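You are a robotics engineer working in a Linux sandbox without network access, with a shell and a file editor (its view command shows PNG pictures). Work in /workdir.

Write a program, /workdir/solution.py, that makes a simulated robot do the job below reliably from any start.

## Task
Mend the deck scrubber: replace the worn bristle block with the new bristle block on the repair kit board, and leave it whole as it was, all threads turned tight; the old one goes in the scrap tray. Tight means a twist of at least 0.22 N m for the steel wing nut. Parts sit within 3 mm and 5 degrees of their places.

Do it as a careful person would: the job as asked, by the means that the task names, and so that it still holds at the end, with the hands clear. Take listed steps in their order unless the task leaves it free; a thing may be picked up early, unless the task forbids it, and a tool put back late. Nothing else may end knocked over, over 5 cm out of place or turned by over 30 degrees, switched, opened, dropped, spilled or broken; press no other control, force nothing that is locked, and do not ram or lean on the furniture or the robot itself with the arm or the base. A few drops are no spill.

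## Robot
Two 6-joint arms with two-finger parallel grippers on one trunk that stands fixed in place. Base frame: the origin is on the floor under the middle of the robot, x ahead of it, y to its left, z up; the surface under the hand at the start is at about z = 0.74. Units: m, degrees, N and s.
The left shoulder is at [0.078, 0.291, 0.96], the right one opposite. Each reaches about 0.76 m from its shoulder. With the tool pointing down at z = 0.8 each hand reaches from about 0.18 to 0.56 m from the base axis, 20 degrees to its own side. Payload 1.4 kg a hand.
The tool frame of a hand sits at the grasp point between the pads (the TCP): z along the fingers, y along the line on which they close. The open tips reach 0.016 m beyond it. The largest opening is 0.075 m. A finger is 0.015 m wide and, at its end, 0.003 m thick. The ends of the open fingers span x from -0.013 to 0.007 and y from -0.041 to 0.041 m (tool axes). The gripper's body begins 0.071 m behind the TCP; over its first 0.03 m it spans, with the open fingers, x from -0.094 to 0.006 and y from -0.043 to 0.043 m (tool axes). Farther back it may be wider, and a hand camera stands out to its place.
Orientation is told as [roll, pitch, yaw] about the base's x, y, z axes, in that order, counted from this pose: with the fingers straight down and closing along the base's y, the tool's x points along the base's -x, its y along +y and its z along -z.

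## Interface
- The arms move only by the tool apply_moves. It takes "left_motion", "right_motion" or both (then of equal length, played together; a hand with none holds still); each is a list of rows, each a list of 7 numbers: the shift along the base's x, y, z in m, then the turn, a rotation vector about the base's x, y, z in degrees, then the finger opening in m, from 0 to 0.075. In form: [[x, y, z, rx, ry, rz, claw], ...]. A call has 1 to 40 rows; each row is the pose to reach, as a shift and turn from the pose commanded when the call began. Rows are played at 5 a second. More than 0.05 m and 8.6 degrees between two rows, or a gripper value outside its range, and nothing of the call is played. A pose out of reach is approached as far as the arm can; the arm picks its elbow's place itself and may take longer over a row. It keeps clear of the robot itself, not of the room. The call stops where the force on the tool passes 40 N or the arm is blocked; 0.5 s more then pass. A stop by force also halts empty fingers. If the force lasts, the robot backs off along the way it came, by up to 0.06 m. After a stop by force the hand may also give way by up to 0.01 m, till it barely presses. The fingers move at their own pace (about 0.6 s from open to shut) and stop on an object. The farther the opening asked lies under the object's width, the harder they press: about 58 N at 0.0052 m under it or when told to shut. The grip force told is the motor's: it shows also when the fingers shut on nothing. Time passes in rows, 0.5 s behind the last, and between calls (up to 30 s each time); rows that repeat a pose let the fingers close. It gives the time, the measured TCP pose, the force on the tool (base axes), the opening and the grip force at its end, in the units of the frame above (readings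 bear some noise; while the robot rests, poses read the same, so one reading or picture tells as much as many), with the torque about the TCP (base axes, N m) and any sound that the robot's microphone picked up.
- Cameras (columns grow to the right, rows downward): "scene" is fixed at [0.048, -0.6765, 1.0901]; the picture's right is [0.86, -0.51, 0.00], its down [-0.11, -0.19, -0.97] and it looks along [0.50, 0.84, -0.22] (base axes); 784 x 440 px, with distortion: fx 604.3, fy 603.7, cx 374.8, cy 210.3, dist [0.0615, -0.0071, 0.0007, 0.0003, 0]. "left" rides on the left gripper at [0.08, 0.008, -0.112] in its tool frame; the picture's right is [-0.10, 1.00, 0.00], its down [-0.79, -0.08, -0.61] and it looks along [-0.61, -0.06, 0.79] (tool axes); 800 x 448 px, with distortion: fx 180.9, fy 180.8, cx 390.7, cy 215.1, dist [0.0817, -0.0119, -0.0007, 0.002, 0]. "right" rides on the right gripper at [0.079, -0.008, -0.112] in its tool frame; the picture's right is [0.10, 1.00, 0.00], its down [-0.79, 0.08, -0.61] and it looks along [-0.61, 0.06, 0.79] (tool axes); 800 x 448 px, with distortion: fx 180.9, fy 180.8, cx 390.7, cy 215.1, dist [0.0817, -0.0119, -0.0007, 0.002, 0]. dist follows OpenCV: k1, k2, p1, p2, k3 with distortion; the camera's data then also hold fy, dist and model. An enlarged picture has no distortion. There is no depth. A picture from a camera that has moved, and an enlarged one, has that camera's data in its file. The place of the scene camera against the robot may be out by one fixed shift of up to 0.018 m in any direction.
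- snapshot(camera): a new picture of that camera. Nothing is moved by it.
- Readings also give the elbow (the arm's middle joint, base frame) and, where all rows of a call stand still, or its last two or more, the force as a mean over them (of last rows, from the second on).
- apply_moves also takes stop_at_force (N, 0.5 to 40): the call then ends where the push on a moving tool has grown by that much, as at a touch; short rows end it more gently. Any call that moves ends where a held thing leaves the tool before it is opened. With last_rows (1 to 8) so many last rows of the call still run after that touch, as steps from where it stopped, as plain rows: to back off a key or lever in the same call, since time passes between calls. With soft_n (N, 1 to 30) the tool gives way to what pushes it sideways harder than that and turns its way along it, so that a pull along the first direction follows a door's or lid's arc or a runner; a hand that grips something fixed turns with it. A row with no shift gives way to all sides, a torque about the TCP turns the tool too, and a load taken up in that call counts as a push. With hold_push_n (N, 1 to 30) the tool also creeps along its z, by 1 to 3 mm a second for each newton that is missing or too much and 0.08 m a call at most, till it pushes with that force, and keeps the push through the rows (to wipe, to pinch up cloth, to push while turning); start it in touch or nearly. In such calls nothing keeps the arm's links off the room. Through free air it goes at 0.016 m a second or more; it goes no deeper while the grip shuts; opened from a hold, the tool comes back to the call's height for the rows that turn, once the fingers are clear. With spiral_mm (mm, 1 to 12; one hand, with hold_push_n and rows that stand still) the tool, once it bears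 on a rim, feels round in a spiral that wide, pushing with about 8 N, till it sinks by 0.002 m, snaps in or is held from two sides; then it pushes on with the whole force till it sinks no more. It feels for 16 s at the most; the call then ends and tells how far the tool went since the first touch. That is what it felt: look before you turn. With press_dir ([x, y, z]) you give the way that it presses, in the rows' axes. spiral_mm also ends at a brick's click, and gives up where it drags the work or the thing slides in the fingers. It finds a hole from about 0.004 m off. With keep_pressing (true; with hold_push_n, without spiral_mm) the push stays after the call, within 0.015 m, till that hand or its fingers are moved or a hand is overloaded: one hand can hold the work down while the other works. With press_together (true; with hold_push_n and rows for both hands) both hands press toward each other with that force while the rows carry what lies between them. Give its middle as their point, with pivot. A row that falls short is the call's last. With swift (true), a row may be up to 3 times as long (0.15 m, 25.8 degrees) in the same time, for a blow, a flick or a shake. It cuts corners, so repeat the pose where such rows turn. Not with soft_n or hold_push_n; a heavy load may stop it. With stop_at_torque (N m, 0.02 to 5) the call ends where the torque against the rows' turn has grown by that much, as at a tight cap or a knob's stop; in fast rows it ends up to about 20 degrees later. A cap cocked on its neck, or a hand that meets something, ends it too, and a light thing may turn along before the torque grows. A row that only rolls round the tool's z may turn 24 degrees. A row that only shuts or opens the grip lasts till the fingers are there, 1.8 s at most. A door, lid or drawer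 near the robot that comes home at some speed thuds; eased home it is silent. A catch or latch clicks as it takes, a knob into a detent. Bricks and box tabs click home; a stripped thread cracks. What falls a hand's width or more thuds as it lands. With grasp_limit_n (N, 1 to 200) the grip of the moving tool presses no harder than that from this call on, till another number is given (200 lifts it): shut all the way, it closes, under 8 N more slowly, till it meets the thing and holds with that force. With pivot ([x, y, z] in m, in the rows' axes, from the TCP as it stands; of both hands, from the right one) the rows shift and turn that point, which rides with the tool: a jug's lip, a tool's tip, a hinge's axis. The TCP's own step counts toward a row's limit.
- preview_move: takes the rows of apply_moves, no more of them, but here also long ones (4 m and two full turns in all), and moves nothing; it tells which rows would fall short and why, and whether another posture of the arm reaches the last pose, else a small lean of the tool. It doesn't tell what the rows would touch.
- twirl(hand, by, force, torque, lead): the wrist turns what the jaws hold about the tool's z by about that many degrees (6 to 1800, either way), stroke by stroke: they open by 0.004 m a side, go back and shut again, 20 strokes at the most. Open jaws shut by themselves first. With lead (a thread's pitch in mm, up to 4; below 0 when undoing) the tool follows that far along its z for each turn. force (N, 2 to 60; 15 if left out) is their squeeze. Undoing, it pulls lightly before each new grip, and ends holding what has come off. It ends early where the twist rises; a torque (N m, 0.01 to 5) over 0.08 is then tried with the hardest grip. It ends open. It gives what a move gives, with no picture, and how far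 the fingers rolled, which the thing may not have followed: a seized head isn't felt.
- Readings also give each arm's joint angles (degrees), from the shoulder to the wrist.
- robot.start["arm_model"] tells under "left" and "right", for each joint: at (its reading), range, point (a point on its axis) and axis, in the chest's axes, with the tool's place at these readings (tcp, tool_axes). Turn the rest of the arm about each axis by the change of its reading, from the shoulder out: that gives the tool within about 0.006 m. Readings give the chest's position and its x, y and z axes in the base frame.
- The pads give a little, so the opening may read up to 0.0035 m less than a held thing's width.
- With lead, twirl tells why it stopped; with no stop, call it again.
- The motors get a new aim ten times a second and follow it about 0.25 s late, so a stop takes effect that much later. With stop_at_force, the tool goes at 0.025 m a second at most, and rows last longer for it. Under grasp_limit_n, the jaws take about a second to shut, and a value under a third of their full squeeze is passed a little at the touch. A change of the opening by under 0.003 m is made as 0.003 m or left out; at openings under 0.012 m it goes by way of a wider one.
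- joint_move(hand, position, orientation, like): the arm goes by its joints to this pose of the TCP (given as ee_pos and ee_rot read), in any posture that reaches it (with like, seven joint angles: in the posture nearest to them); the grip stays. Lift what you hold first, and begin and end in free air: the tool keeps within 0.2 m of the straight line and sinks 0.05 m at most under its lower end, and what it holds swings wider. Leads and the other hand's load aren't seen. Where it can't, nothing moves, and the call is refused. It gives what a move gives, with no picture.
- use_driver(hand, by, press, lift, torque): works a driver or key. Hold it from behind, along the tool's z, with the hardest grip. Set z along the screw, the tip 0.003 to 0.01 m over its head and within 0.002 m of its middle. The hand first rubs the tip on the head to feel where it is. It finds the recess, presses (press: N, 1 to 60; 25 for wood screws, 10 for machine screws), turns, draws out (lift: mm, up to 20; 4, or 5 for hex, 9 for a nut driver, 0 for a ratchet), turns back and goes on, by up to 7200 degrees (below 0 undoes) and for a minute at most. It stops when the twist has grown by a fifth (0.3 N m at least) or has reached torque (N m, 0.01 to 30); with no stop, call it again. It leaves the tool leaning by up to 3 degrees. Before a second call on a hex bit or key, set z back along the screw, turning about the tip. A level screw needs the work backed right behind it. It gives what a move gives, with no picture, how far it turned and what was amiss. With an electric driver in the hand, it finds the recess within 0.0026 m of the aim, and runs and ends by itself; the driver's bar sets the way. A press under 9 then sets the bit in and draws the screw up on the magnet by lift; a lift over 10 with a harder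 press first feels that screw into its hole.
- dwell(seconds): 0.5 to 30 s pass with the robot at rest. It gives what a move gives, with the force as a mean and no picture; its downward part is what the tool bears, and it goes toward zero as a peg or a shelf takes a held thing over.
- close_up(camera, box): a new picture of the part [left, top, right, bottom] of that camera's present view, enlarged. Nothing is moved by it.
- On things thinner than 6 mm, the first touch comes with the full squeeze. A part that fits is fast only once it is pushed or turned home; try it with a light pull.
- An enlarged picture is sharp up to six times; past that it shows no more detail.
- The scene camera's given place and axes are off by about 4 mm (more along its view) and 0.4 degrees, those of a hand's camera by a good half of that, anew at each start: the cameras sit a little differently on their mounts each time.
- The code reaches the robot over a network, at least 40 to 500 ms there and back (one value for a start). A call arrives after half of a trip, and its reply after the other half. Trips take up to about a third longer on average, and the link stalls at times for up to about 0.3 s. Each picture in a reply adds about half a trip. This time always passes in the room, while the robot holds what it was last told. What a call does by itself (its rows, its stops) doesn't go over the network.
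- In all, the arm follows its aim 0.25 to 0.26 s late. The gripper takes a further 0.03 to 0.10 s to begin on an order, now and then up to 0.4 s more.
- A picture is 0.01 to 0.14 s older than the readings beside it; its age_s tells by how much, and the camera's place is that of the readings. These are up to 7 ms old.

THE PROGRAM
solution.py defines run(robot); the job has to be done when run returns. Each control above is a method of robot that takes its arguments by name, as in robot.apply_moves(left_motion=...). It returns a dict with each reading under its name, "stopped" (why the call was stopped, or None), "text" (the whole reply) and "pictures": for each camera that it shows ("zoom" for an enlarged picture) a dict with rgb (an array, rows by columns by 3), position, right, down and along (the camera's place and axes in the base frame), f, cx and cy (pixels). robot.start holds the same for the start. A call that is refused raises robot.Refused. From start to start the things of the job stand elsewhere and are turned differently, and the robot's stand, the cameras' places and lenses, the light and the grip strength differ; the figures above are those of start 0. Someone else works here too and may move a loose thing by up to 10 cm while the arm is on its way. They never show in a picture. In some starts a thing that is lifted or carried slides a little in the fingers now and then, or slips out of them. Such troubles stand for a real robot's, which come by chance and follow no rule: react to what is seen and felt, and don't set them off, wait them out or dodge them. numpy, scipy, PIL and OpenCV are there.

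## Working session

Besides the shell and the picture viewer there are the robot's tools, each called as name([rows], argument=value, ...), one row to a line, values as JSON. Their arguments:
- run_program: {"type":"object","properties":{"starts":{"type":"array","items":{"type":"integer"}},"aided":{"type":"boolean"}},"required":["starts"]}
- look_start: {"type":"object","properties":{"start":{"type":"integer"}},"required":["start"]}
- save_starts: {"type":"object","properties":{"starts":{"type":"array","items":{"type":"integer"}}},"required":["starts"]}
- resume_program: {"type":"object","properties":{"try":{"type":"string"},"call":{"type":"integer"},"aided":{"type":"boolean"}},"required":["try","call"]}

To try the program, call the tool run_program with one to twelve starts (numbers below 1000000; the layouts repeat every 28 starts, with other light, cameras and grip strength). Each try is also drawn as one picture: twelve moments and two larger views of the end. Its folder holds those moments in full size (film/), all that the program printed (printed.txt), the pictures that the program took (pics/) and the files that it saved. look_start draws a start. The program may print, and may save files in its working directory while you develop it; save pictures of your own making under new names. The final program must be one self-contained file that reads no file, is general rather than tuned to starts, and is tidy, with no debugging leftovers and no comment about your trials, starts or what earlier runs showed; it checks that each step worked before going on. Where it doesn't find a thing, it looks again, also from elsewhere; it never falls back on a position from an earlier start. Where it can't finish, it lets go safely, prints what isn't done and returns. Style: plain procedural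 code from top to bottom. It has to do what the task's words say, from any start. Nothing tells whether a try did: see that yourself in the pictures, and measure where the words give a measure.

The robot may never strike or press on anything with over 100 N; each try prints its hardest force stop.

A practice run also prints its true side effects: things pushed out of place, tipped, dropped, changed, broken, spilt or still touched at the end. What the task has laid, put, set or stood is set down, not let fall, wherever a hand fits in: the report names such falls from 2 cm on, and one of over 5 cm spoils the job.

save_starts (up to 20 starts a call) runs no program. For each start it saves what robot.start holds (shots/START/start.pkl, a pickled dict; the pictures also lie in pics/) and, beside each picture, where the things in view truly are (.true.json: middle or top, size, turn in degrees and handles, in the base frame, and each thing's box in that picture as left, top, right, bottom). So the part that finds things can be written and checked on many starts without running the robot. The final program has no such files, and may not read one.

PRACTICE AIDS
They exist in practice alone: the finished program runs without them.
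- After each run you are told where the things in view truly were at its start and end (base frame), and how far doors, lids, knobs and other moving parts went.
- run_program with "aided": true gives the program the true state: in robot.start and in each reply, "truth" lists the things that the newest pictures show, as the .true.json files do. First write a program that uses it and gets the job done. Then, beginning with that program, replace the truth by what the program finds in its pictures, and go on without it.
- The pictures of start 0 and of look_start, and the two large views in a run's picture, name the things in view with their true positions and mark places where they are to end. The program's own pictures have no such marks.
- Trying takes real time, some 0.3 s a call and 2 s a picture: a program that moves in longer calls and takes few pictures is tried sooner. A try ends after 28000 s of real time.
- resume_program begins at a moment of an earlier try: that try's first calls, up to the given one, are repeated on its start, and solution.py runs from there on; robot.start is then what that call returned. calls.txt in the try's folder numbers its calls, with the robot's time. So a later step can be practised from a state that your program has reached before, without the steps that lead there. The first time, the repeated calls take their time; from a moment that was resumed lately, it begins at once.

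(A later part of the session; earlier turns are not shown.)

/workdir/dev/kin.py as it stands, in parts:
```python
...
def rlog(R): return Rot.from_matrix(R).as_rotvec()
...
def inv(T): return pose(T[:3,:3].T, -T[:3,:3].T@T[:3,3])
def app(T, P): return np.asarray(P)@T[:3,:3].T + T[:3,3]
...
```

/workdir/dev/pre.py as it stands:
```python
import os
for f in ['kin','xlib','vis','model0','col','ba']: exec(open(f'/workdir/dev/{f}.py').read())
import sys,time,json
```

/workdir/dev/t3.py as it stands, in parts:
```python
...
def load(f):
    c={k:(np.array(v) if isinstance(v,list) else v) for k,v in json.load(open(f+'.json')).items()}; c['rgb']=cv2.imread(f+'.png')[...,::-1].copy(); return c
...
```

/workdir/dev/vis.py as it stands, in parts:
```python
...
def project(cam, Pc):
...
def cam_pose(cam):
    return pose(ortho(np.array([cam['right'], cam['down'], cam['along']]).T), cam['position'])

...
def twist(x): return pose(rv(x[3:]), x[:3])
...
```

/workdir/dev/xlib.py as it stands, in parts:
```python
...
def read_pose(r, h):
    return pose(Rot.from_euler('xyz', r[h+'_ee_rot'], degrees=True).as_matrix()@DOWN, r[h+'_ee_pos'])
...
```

View /tmp/m.png

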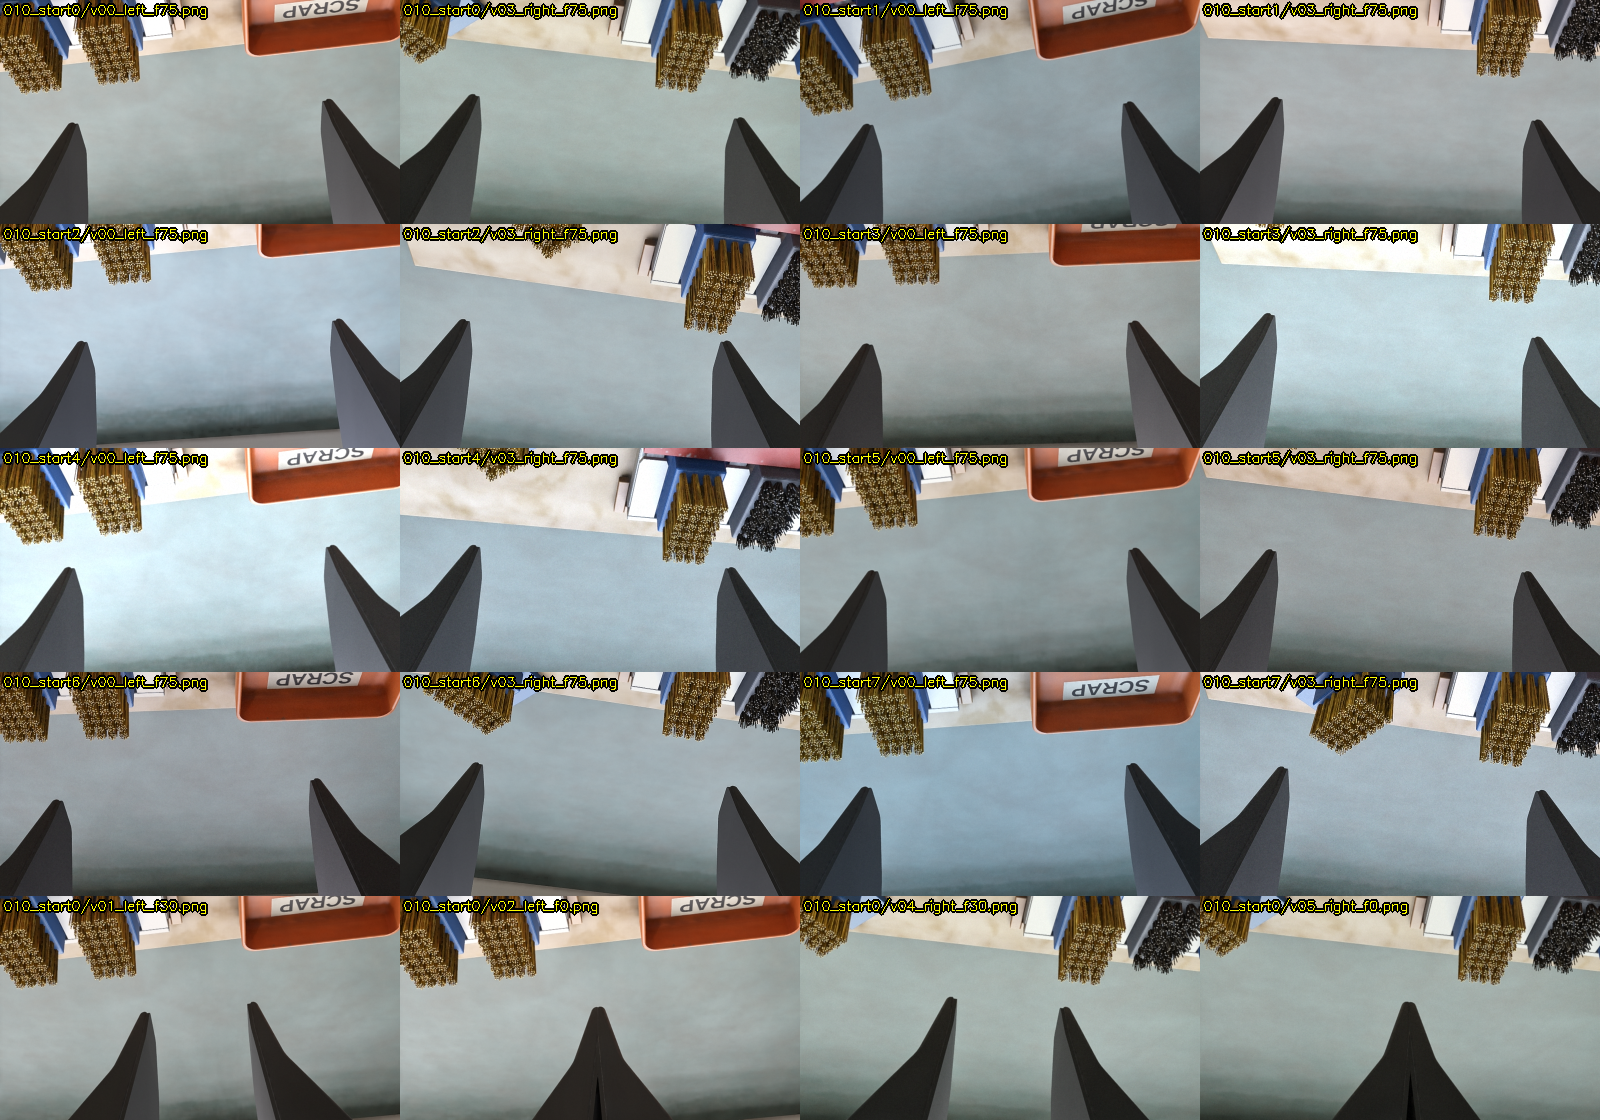

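```bash
cd /workdir/dev; cat > t5.py <<'EOF'
exec(open('pre.py').read())
from scipy.optimize import least_squares
from scipy.sparse import lil_matrix
F0=dict(xf=6.5,xb=-6.5,zt=16,t0=2.8,y0=0,xf1=6.5,xb1=-32,t1=7.5,y1=0,tb=3.0,zc=14.5,c=1.0)
def tipverts(g,w,s):
    V=[(g['xf'],g['y0'],g['zc']),(g['xf'],g['t0'],g['zc']),(g['xf']-g['c'],g['y0'],g['zt']),(g['xf']-g['c'],g['t0']-0.3,g['zt']),(g['xb'],g['y0'],g['zt']),(g['xb'],g['t0']-0.3,g['zt']),
       (g['xf1'],g['y1'],-10),(g['xf1'],g['t1'],-10),(g['xb1'],g['y1'],-10),(g['xb1'],g['tb'],-10)]
    V=np.array(V); V[:,1]=s*(V[:,1]+w*500); return V/1000
data=[]
for st in range(12):
    log=pickle.load(open(f'../runs/010_start{st}/log.pkl','rb'))
    for e in log:
        h=e['cam']; cam=e['pic']; E=read_pose(e['read'],h); T=inv(cam_pose(cam))@E; w=e['read'][h+'_gripper_width']
        g=cv2.GaussianBlur(cam['rgb'].astype(np.float32).mean(2),(0,0),0.8)
        big=cv2.resize(g,None,fx=3,fy=3,interpolation=cv2.INTER_CUBIC)
        uv=project(cam,app(T,[[0,0,0.016]]))[0]
        bg=np.median(g[int(uv[1])-40:int(uv[1])-15,300:500]); 
        fg=np.percentile(g[int(uv[1])+40:,:],12)
        lo=cv2.erode(big,np.ones((25,25))); hi=cv2.dilate(big,np.ones((25,25)))
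        m=(big<np.where(hi-lo>0.4*(bg-fg),(lo+hi)/2,fg+0.62*(bg-fg))).astype(np.uint8)
        cs,_=cv2.findContours(m,cv2.RETR_EXTERNAL,cv2.CHAIN_APPROX_NONE)
        P=(np.vstack([c[:,0] for c in cs if len(c)>900 and c[:,0,1].max()>1300])[::9]+0.5)/3-0.5
        tipv=[project(cam,app(T,[[0.006,s*w/2,0.016]]))[0] for s in (-1,1)]
        d=np.min([np.linalg.norm(P-t,axis=1) for t in tipv],0)
        P=P[d<85]
        data.append(dict(k=st*2+(h=='right'),cam={k:v for k,v in cam.items() if k!='rgb'},rgb=cam['rgb'],T=T,w=w,P=P))
print([round(d['w'],4) for d in data[:12]])
def sd(P,V):
    eq=ConvexHull(V).equations
    return (P@eq[:,:2].T+eq[:,2]).max(1)
names=list(F0)
def res(x):
    g=dict(zip(names,x)); out=[]
    for d in data:
        o=x[len(names)+6*d['k']:][:6]; T=d['T']@twist(np.r_[o[:3]/1000,np.radians(o[3:])])
        r=np.min([sd(d['P'],project(d['cam'],app(T,tipverts(g,d['w'],s)))) for s in (-1,1)],0)
        out.append(r)
    o=x[len(names):].reshape(-1,6)
    out.append((o/[2,2,2,.25,.25,.25]).ravel()*1.0); out.append(o.mean(0)*30)
    out.append((x[:len(names)]-list(F0.values()))*0.3)
    return np.concatenate(out)
x0=np.r_[list(F0.values()),np.zeros(24*6)]
n=len(res(x0)); S=lil_matrix((n,len(x0)),dtype=int); i=0
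for d in data:
    S[i:i+len(d['P']),:len(names)]=1; S[i:i+len(d['P']),len(names)+6*d['k']:len(names)+6*d['k']+6]=1; i+=len(d['P'])
def jac(x):
    r=res(x); J=np.zeros((n,len(x))); A=S.toarray()
    for j in range(len(names)):
        y=x.copy(); y[j]+=1e-3; J[:,j]=(res(y)-r)/1e-3
    for j in range(6):
        y=x.copy(); y[len(names)+j::6]+=1e-3; dr=(res(y)-r)/1e-3
        for k in range(24):
            c=len(names)+6*k+j; J[:i,c]=dr[:i]*A[:i,c]; J[i+6*k+j,c]=dr[i+6*k+j]; J[i+144+j,c]=30/24
    return J
s=least_squares(res,x0,jac,loss='soft_l1',f_scale=1.0,max_nfev=30)
print({k:round(v,2) for k,v in zip(names,s.x)}); o=s.x[len(names):].reshape(-1,6); print(o.round(2)); print(o.std(0)); print(np.median(np.abs(s.fun[:i])))
g=dict(zip(names,s.x)); ims=[]
for d in data[:6]:
    oo=o[d['k']]; T=d['T']@twist(np.r_[oo[:3]/1000,np.radians(oo[3:])]); im=cv2.resize(d['rgb'][...,::-1],None,fx=4,fy=4,interpolation=cv2.INTER_CUBIC)
    for sg in (-1,1):
        V=project(d['cam'],app(T,tipverts(g,d['w'],sg))); V=V[ConvexHull(V).vertices]
        cv2.polylines(im,[((V+0.5)*4-0.5).round().astype(np.int32)],True,(0,255,0))
    u,v=(V[V[:,1].argmin()]*4).astype(int); ims.append(im[v-50:v+450,u-250:u+250])
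cv2.imwrite('/tmp/m.png',np.vstack([np.hstack(ims[:3]),np.hstack(ims[3:])]))
EOF
time python3 t5.py
```

```text
[0.0749, 0.0298, 0.0, 0.0749, 0.0301, 0.0, 0.075, 0.0302, 0.0, 0.075, 0.0296, 0.0]
{'xf': np.float64(8.21), 'xb': np.float64(-4.49), 'zt': np.float64(15.85), 't0': np.float64(1.84), 'y0': np.float64(0.11), 'xf1': np.float64(9.28), 'xb1': np.float64(-34.06), 't1': np.float64(5.37), 'y1': np.float64(1.49), 'tb': np.float64(1.49), 'zc': np.float64(12.81), 'c': np.float64(2.6)}
[[-2.39 -0.96  0.23  0.48  0.05 -0.32]
 [ 1.06  0.2  -2.2  -0.72  0.11 -0.21]
 [-1.27 -1.03 -2.85  0.84  0.23  0.58]
 [ 0.06  0.08 -0.41 -0.93  0.03 -0.53]
 [-2.06  2.35  1.18  0.4  -0.17  0.31]
 [ 0.38 -1.2  -0.62 -0.01  0.02 -0.01]
 [ 1.56  0.07 -5.41 -0.34  0.07 -0.29]
 [ 4.11 -0.46 -3.04 -0.71 -0.14 -0.19]
 [ 0.32 -0.61 -2.56  0.36 -0.06  0.05]
 [ 1.92  0.06 10.72  5.53  5.95 -9.9 ]
 [-1.3   0.61 -2.54  1.03 -0.1   0.63]
 [-1.93 -0.46  0.77 -0.41 -0.21 -0.34]
 [-2.18 -4.71 -2.97 -0.43 -0.04  0.02]
 [-0.24  0.83  3.27 -0.96  0.13 -0.19]
 [ 2.05 -0.21 -3.2   0.99  0.35  0.48]
 [ 1.    3.07  0.45 -1.01  0.31 -0.36]
 [-0.33  1.13 -2.04  0.61  0.01  0.15]
 [ 4.87  0.25 13.94 -9.74 -6.79 11.6 ]
 [ 0.68  1.67 -0.73  0.88 -0.09  0.66]
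 [-2.35  0.15  1.15 -0.49 -0.09 -0.09]
 [-2.86  1.7  -1.71  0.4  -0.05  0.13]
 [ 0.69 -0.68  0.54 -0.62 -0.01 -0.31]
 [-0.09 -1.04 -2.88  0.06  0.14 -0.1 ]
 [-1.64 -1.64  1.35 -0.03 -0.02 -0.13]]
[1.963  1.4968 4.2105 2.362  1.8486 3.1282]
0.9653724819796139
real	0m11.872s
user	0m16.806s
sys	0m0.536s
```

View /tmp/m.png

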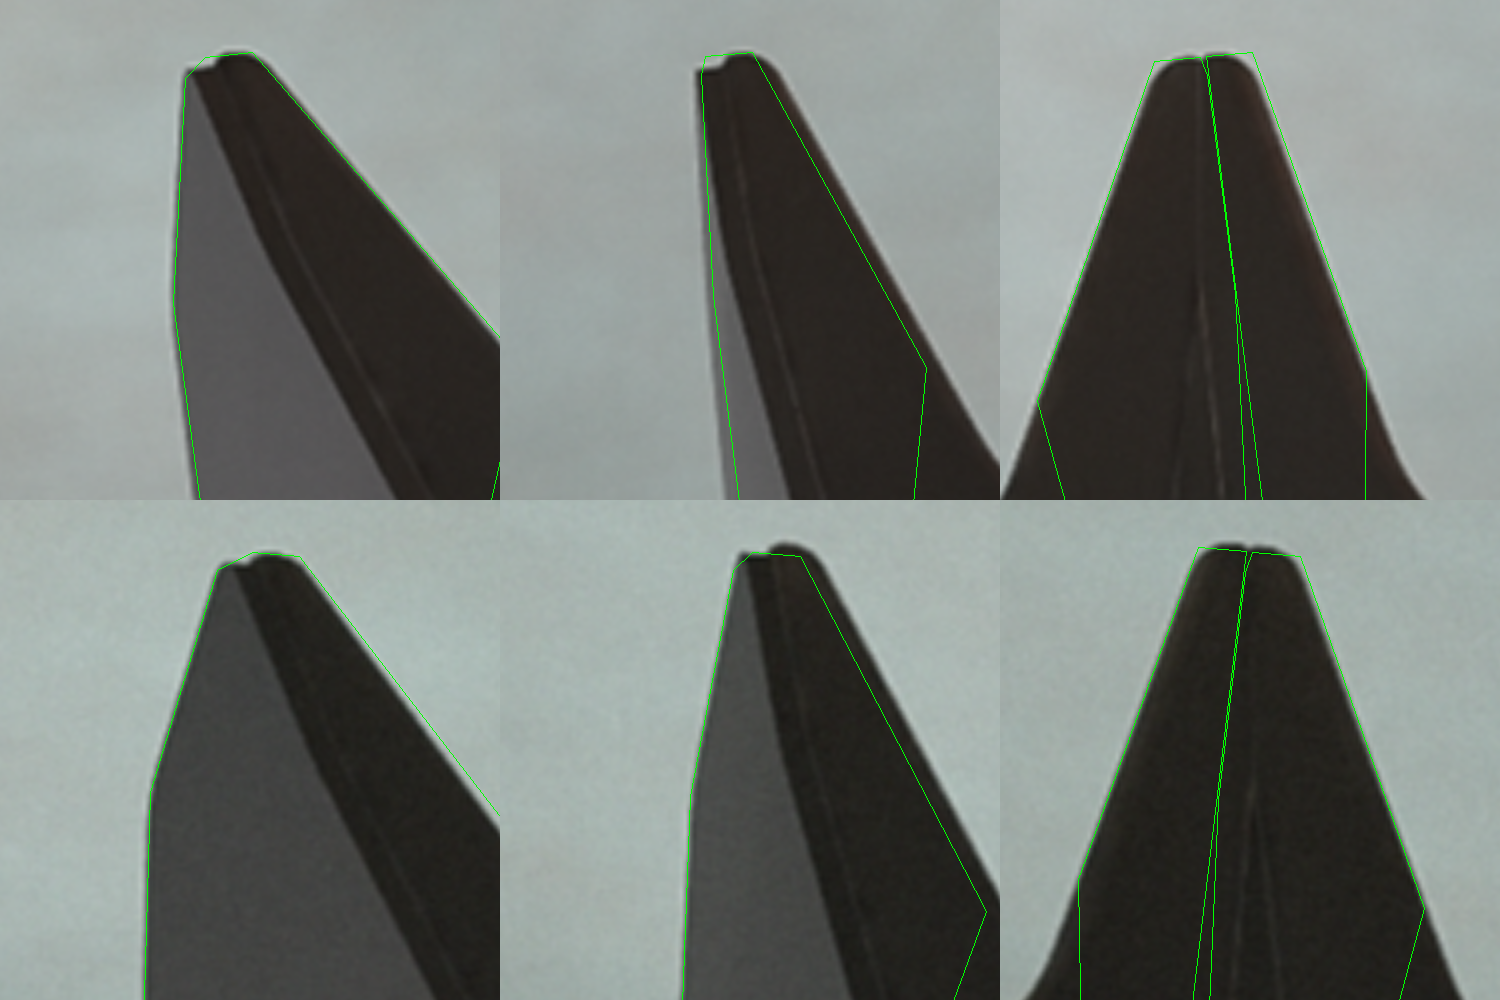

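```bash
cd /workdir/dev; python3 - <<'EOF'
s=open('t5.py').read()
s=s.replace("F0=dict(xf=6.5,xb=-6.5,zt=16,t0=2.8,y0=0,xf1=6.5,xb1=-32,t1=7.5,y1=0,tb=3.0,zc=14.5,c=1.0)",
"F0=dict(xf=6.5,xb=-6.5,zt=16,zp=15.5,t0=2.8,y0=0,xf1=6.5,xb1=-32,t1=6.5,y1=1,zc=15,ya=1.2,yb=2.2,d30=0,d0=0)")
a=s.index("    V=[(g['xf']"); b=s.index("    V=np.array(V)")
s=s[:a]+"""    V=[(g['xf'],g['y0'],g['zp']),(g['xf'],g['t0'],g['zc']),(g['xf'],g['ya'],g['zt']),(g['xf'],g['yb'],g['zt']),(g['xb'],g['y0'],g['zp']),(g['xb'],g['t0'],g['zc']),
       (g['xf1'],g['y1'],-10),(g['xf1'],g['t1'],-10),(g['xb1'],g['y1'],-10),(g['xb1'],g['y1']+2,-10)]
    w=0.075 if w>0.07 else (0.03+g['d30']/500 if w>0.02 else g['d0']/500)
"""+s[b:]
s=s.replace("        P=P[d<85]\n","        P=P[d<85]\n        gi=cv2.remap(hi-lo,(P[:,:1]*3+1).astype(np.float32),(P[:,1:]*3+1).astype(np.float32),0)[:,0]; P=P[gi>0.45*(bg-fg)]; hh=cv2.remap(hi,(P[:,:1]*3+1).astype(np.float32),(P[:,1:]*3+1).astype(np.float32),0)[:,0]; P=P[hh>fg+0.8*(bg-fg)]\n")
s=s.replace("loss='soft_l1',f_scale=1.0,max_nfev=30)","loss='soft_l1',f_scale=1.0,max_nfev=30)\ns=least_squares(res,s.x,jac,loss='cauchy',f_scale=1.0,max_nfev=30)")
s=s.replace("out.append((o/[2,2,2,.25,.25,.25]).ravel()*1.0); out.append(o.mean(0)*30)","out.append((o/[2,2,2,.05,.05,.05]).ravel()*0.3); out.append(o.mean(0)*30)")
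s=s.replace("round(v,2)","round(float(v),2)")
s=s.replace("T=d['T']@twist(np.r_[o[:3]/1000,np.radians(o[3:])])","T=d['T']@twist(np.r_[o[:3]/1000,0*np.radians(o[3:])])").replace("np.radians(oo[3:])","0*oo[3:]").replace("print(o.round(2))","print(o[:,:3].round(2).reshape(-1,6))")
open('t5.py','w').write(s)
EOF
time python3 t5.py
```

```text
[0.0749, 0.0298, 0.0, 0.0749, 0.0301, 0.0, 0.075, 0.0302, 0.0, 0.075, 0.0296, 0.0]
{'xf': -0.06, 'xb': -11.73, 'zt': 14.4, 'zp': 24.88, 't0': 6.05, 'y0': 3.06, 'xf1': 0.15, 'xb1': -35.97, 't1': 12.38, 'y1': 2.13, 'zc': 25.92, 'ya': 2.78, 'yb': 2.8, 'd30': -1.78, 'd0': -4.28}
[[-2.55 -1.94  1.67  1.71  1.18 -1.48]
 [-0.98 -2.09 -2.23 -0.09  1.12  1.36]
 [-1.82  1.69  2.35  0.86 -0.67  0.06]
 [ 1.53 -0.89 -3.75  4.84  0.39 -2.25]
 [ 0.83 -1.5  -1.96 -2.16  1.05  3.8 ]
 [-0.46 -0.2  -2.76 -1.53  0.3   1.6 ]
 [-2.11 -6.09 -2.12  0.13  1.77  4.65]
 [ 2.59 -1.22 -2.29  1.37  4.29  1.55]
 [ 0.36  0.34 -1.61  0.79 -0.97  0.14]
 [ 1.33  0.8  -0.02 -2.26  1.12  2.22]
 [-2.73  0.97 -0.77  1.23  0.19  1.37]
 [ 0.03 -2.07 -1.33 -1.   -1.02  1.84]]
[1.8119 1.9075 2.1781 0.     0.     0.    ]
0.5468376884089423
real	0m23.317s
user	0m33.463s
sys	0m0.616s
```

View /tmp/m.png

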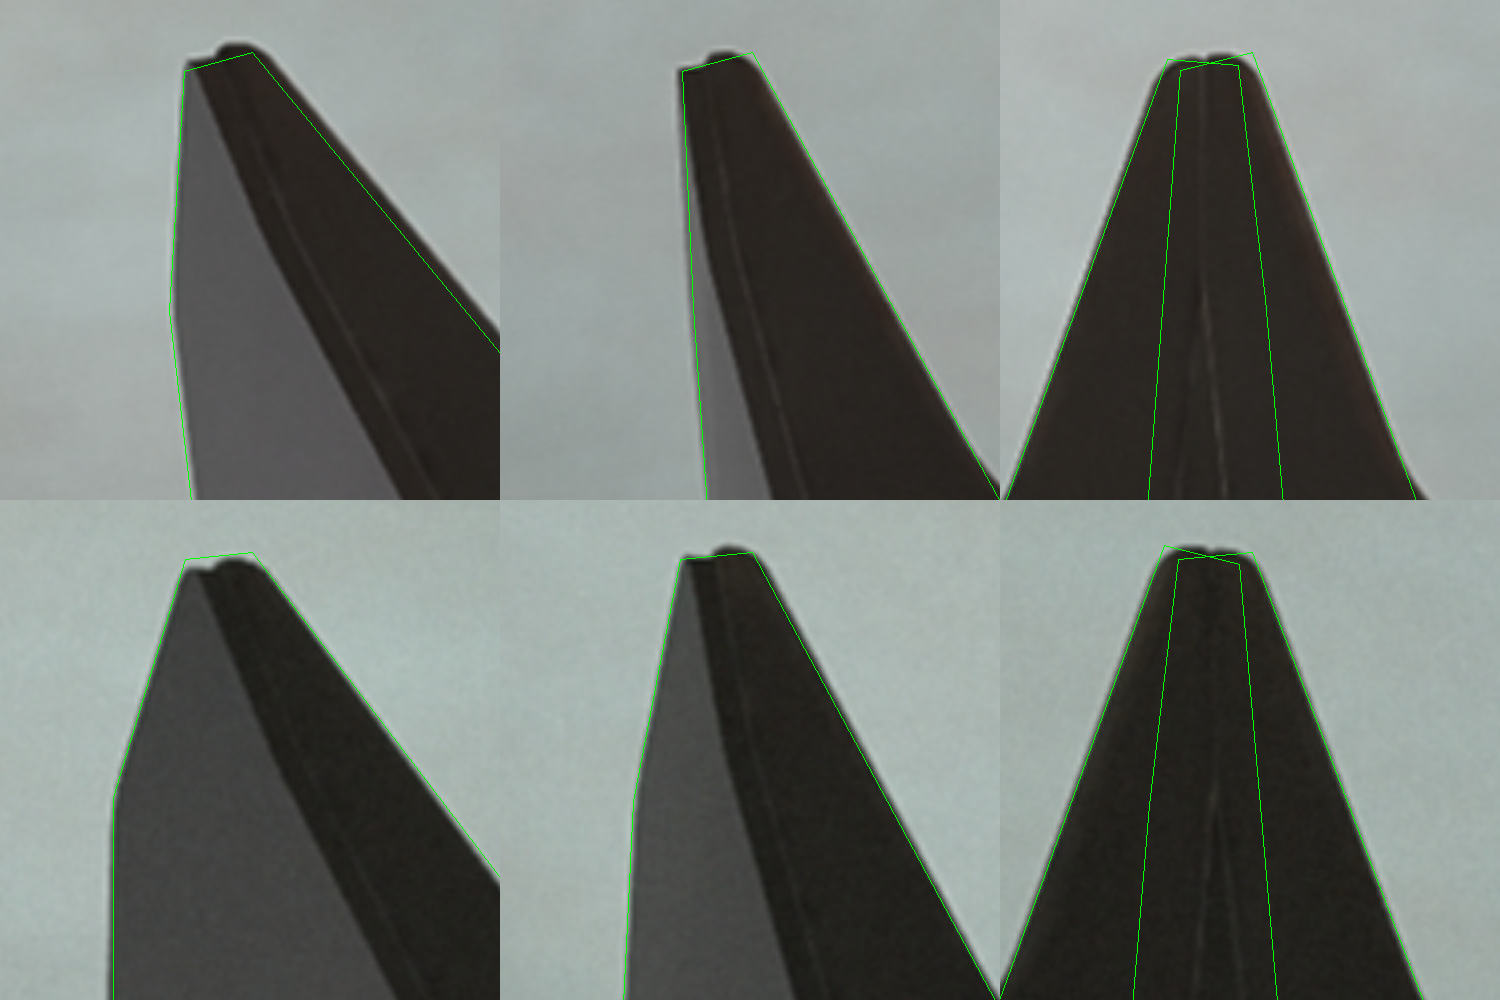

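```bash
cd /workdir/dev; cat > t6.py <<'EOF'
exec(open('pre.py').read())
for st in range(3):
    log=pickle.load(open(f'../runs/010_start{st}/log.pkl','rb'))
    s0=pickle.load(open(f'../shots/{st}/start.pkl','rb'))
    for e in log[::3]:
        h=e['cam']; cam=e['pic']; E=read_pose(e['read'],h); T=inv(E)@cam_pose(cam)
        c0=s0['pictures'][h]; T0=inv(read_pose(s0,h))@cam_pose(c0)
        print(st,h,T[:3,3]*1000,np.degrees(rlog(T[:3,:3])),cam['f'],cam['cx'],cam['cy'],cam.get('fy'),'|',T0[:3,3]*1000,np.degrees(rlog(T0[:3,:3])),c0['f'],c0['cx'],c0['cy'])
print({k:v for k,v in cam.items() if k!='rgb'})
EOF
python3 t6.py
```

```text
0 left [  79.3327    7.5787 -112.8913] [-28.3898 -31.3395  91.8127] 972.5 404.5 346.1 None | [  80.0256    7.2333 -112.9138] [-28.4746 -31.323   91.8724] 180.9 390.7 215.1
0 right [  78.6491   -8.368  -111.2303] [-30.5622 -27.7147  81.1665] 972.5 404.5 346.1 None | [  78.0539   -8.2129 -111.3965] [-30.5306 -27.6479  81.1324] 180.9 390.7 215.1
1 left [  79.5673    7.6924 -112.9084] [-28.4933 -31.3626  91.8025] 972.5 404.5 346.1 None | [  79.6366    7.8101 -112.6792] [-28.4717 -31.3568  91.7892] 180.9 390.7 215.1
1 right [  79.8515   -8.402  -111.7157] [-30.5203 -27.7466  81.151 ] 972.5 404.5 346.1 None | [  80.174    -8.7471 -111.4145] [-30.6325 -27.768   81.1591] 180.9 390.7 215.1
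2 left [  79.1082    7.6723 -112.6681] [-28.6071 -31.4504  91.83  ] 972.5 404.5 346.1 None | [  79.4298    7.6759 -112.9348] [-28.6041 -31.4418  91.8018] 180.9 390.7 215.1
2 right [  79.9543   -6.8973 -111.4239] [-30.6845 -27.8199  81.1205] 972.5 404.5 346.1 None | [  79.8454   -6.7974 -111.4766] [-30.6531 -27.802   81.1102] 180.9 390.7 215.1
{'position': array([ 0.2841, -0.1059,  1.0249]), 'right': array([-0.0904,  0.9952, -0.0387]), 'down': array([0.4554, 0.0759, 0.887 ]), 'along': array([ 0.8856,  0.0626, -0.4601]), 'f': 972.5, 'cx': 404.5, 'cy': 346.1, 'age_s': 0.094}
```

```bash
cd /workdir/dev; python3 - <<'EOF'
s=open('t5.py').read()
s=s.replace("0*np.radians(o[3:])","np.radians(o[3:])").replace("0*oo[3:]","np.radians(oo[3:])")
s=s.replace("out.append((o/[2,2,2,.05,.05,.05]).ravel()*0.3); out.append(o.mean(0)*30)","out.append((o/[2,2,2,.3,.3,.3]).ravel()*0.5); out.append(o.mean(0)*0.003)").replace("J[i+144+j,c]=30/24","J[i+144+j,c]=0.003/24")
s=s.replace("out.append((x[:len(names)]-list(F0.values()))*0.3)","out.append((x[:len(names)]-list(F0.values()))*[300 if k in('xf','zt','d30','xf1') else 0.3 for k in names])")
s=s.replace("loss='soft_l1',f_scale=1.0,max_nfev=30)\ns=least_squares(res,s.x,jac,loss='cauchy',f_scale=1.0,max_nfev=30)","loss='soft_l1',f_scale=1.0,max_nfev=40)")
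s=s.replace("print(o[:,:3].round(2).reshape(-1,6))","print(o.round(2).reshape(-1,12)); print(o.reshape(-1,12).mean(0))")
s=s.replace("w=0.075 if w>0.07 else (0.03+g['d30']/500","w=0.075 if w>0.07 else (w+g['d30']/500")
open('t5.py','w').write(s)
EOF
time python3 t5.py
```

```text
[0.0749, 0.0298, 0.0, 0.0749, 0.0301, 0.0, 0.075, 0.0302, 0.0, 0.075, 0.0296, 0.0]
{'xf': 6.32, 'xb': -5.67, 'zt': 15.89, 'zp': 16.11, 't0': 3.0, 'y0': 0.33, 'xf1': 6.5, 'xb1': -32.02, 't1': 7.38, 'y1': 2.09, 'zc': 15.53, 'ya': 1.35, 'yb': 1.35, 'd30': -0.1, 'd0': -1.24}
[[-2.51 -1.23  0.67  0.08 -0.15 -0.45  1.01  0.44 -1.56 -0.33 -0.12 -0.08]
 [-1.48 -1.27 -2.26  0.44 -0.1   0.44  0.02  0.29  0.05 -0.6  -0.21 -0.55]
 [-1.92  2.16  1.22 -0.06 -0.22  0.14  0.31 -0.99 -0.23  0.36 -0.1   0.09]
 [ 0.56 -0.25 -2.9  -0.29 -0.14 -0.02  3.97 -0.23 -2.11 -0.49  0.09 -0.05]
 [ 0.13 -0.9  -1.83 -0.04 -0.17 -0.1   1.4   1.11  3.23  1.5   1.44 -1.34]
 [-1.59  0.39 -1.68  0.69 -0.2   0.59 -1.93 -0.3   1.18 -0.15 -0.31 -0.28]
 [-2.83 -5.03 -1.49  0.41 -0.27  0.15 -0.1   1.04  3.4  -0.46 -0.07 -0.07]
 [ 1.97 -0.43 -2.5   0.62  0.04  0.39  0.94  3.36  0.95 -0.49  0.12 -0.19]
 [-0.29  0.95 -1.68  0.29 -0.15  0.07  0.44 -1.34  0.3  -0.33  0.22  0.33]
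 [ 0.65  1.37 -0.32  0.24 -0.15  0.41 -2.41  0.44  1.54  0.02 -0.23  0.07]
 [-3.03  1.5  -1.07  0.04 -0.32 -0.01  0.6  -0.45  1.06 -0.2  -0.08 -0.2 ]
 [-0.66 -1.34 -1.4   0.34 -0.1   0.11 -1.33 -1.39  1.05  0.42 -0.16  0.08]]
[-0.9174 -0.3392 -1.2713  0.2298 -0.1616  0.1436  0.2432  0.165   0.7377 -0.0626  0.0501 -0.1835]
[1.658  1.5828 1.7128 0.4697 0.3369 0.3827]
0.5353265219028458
real	0m18.380s
user	0m25.901s
sys	0m0.518s
```

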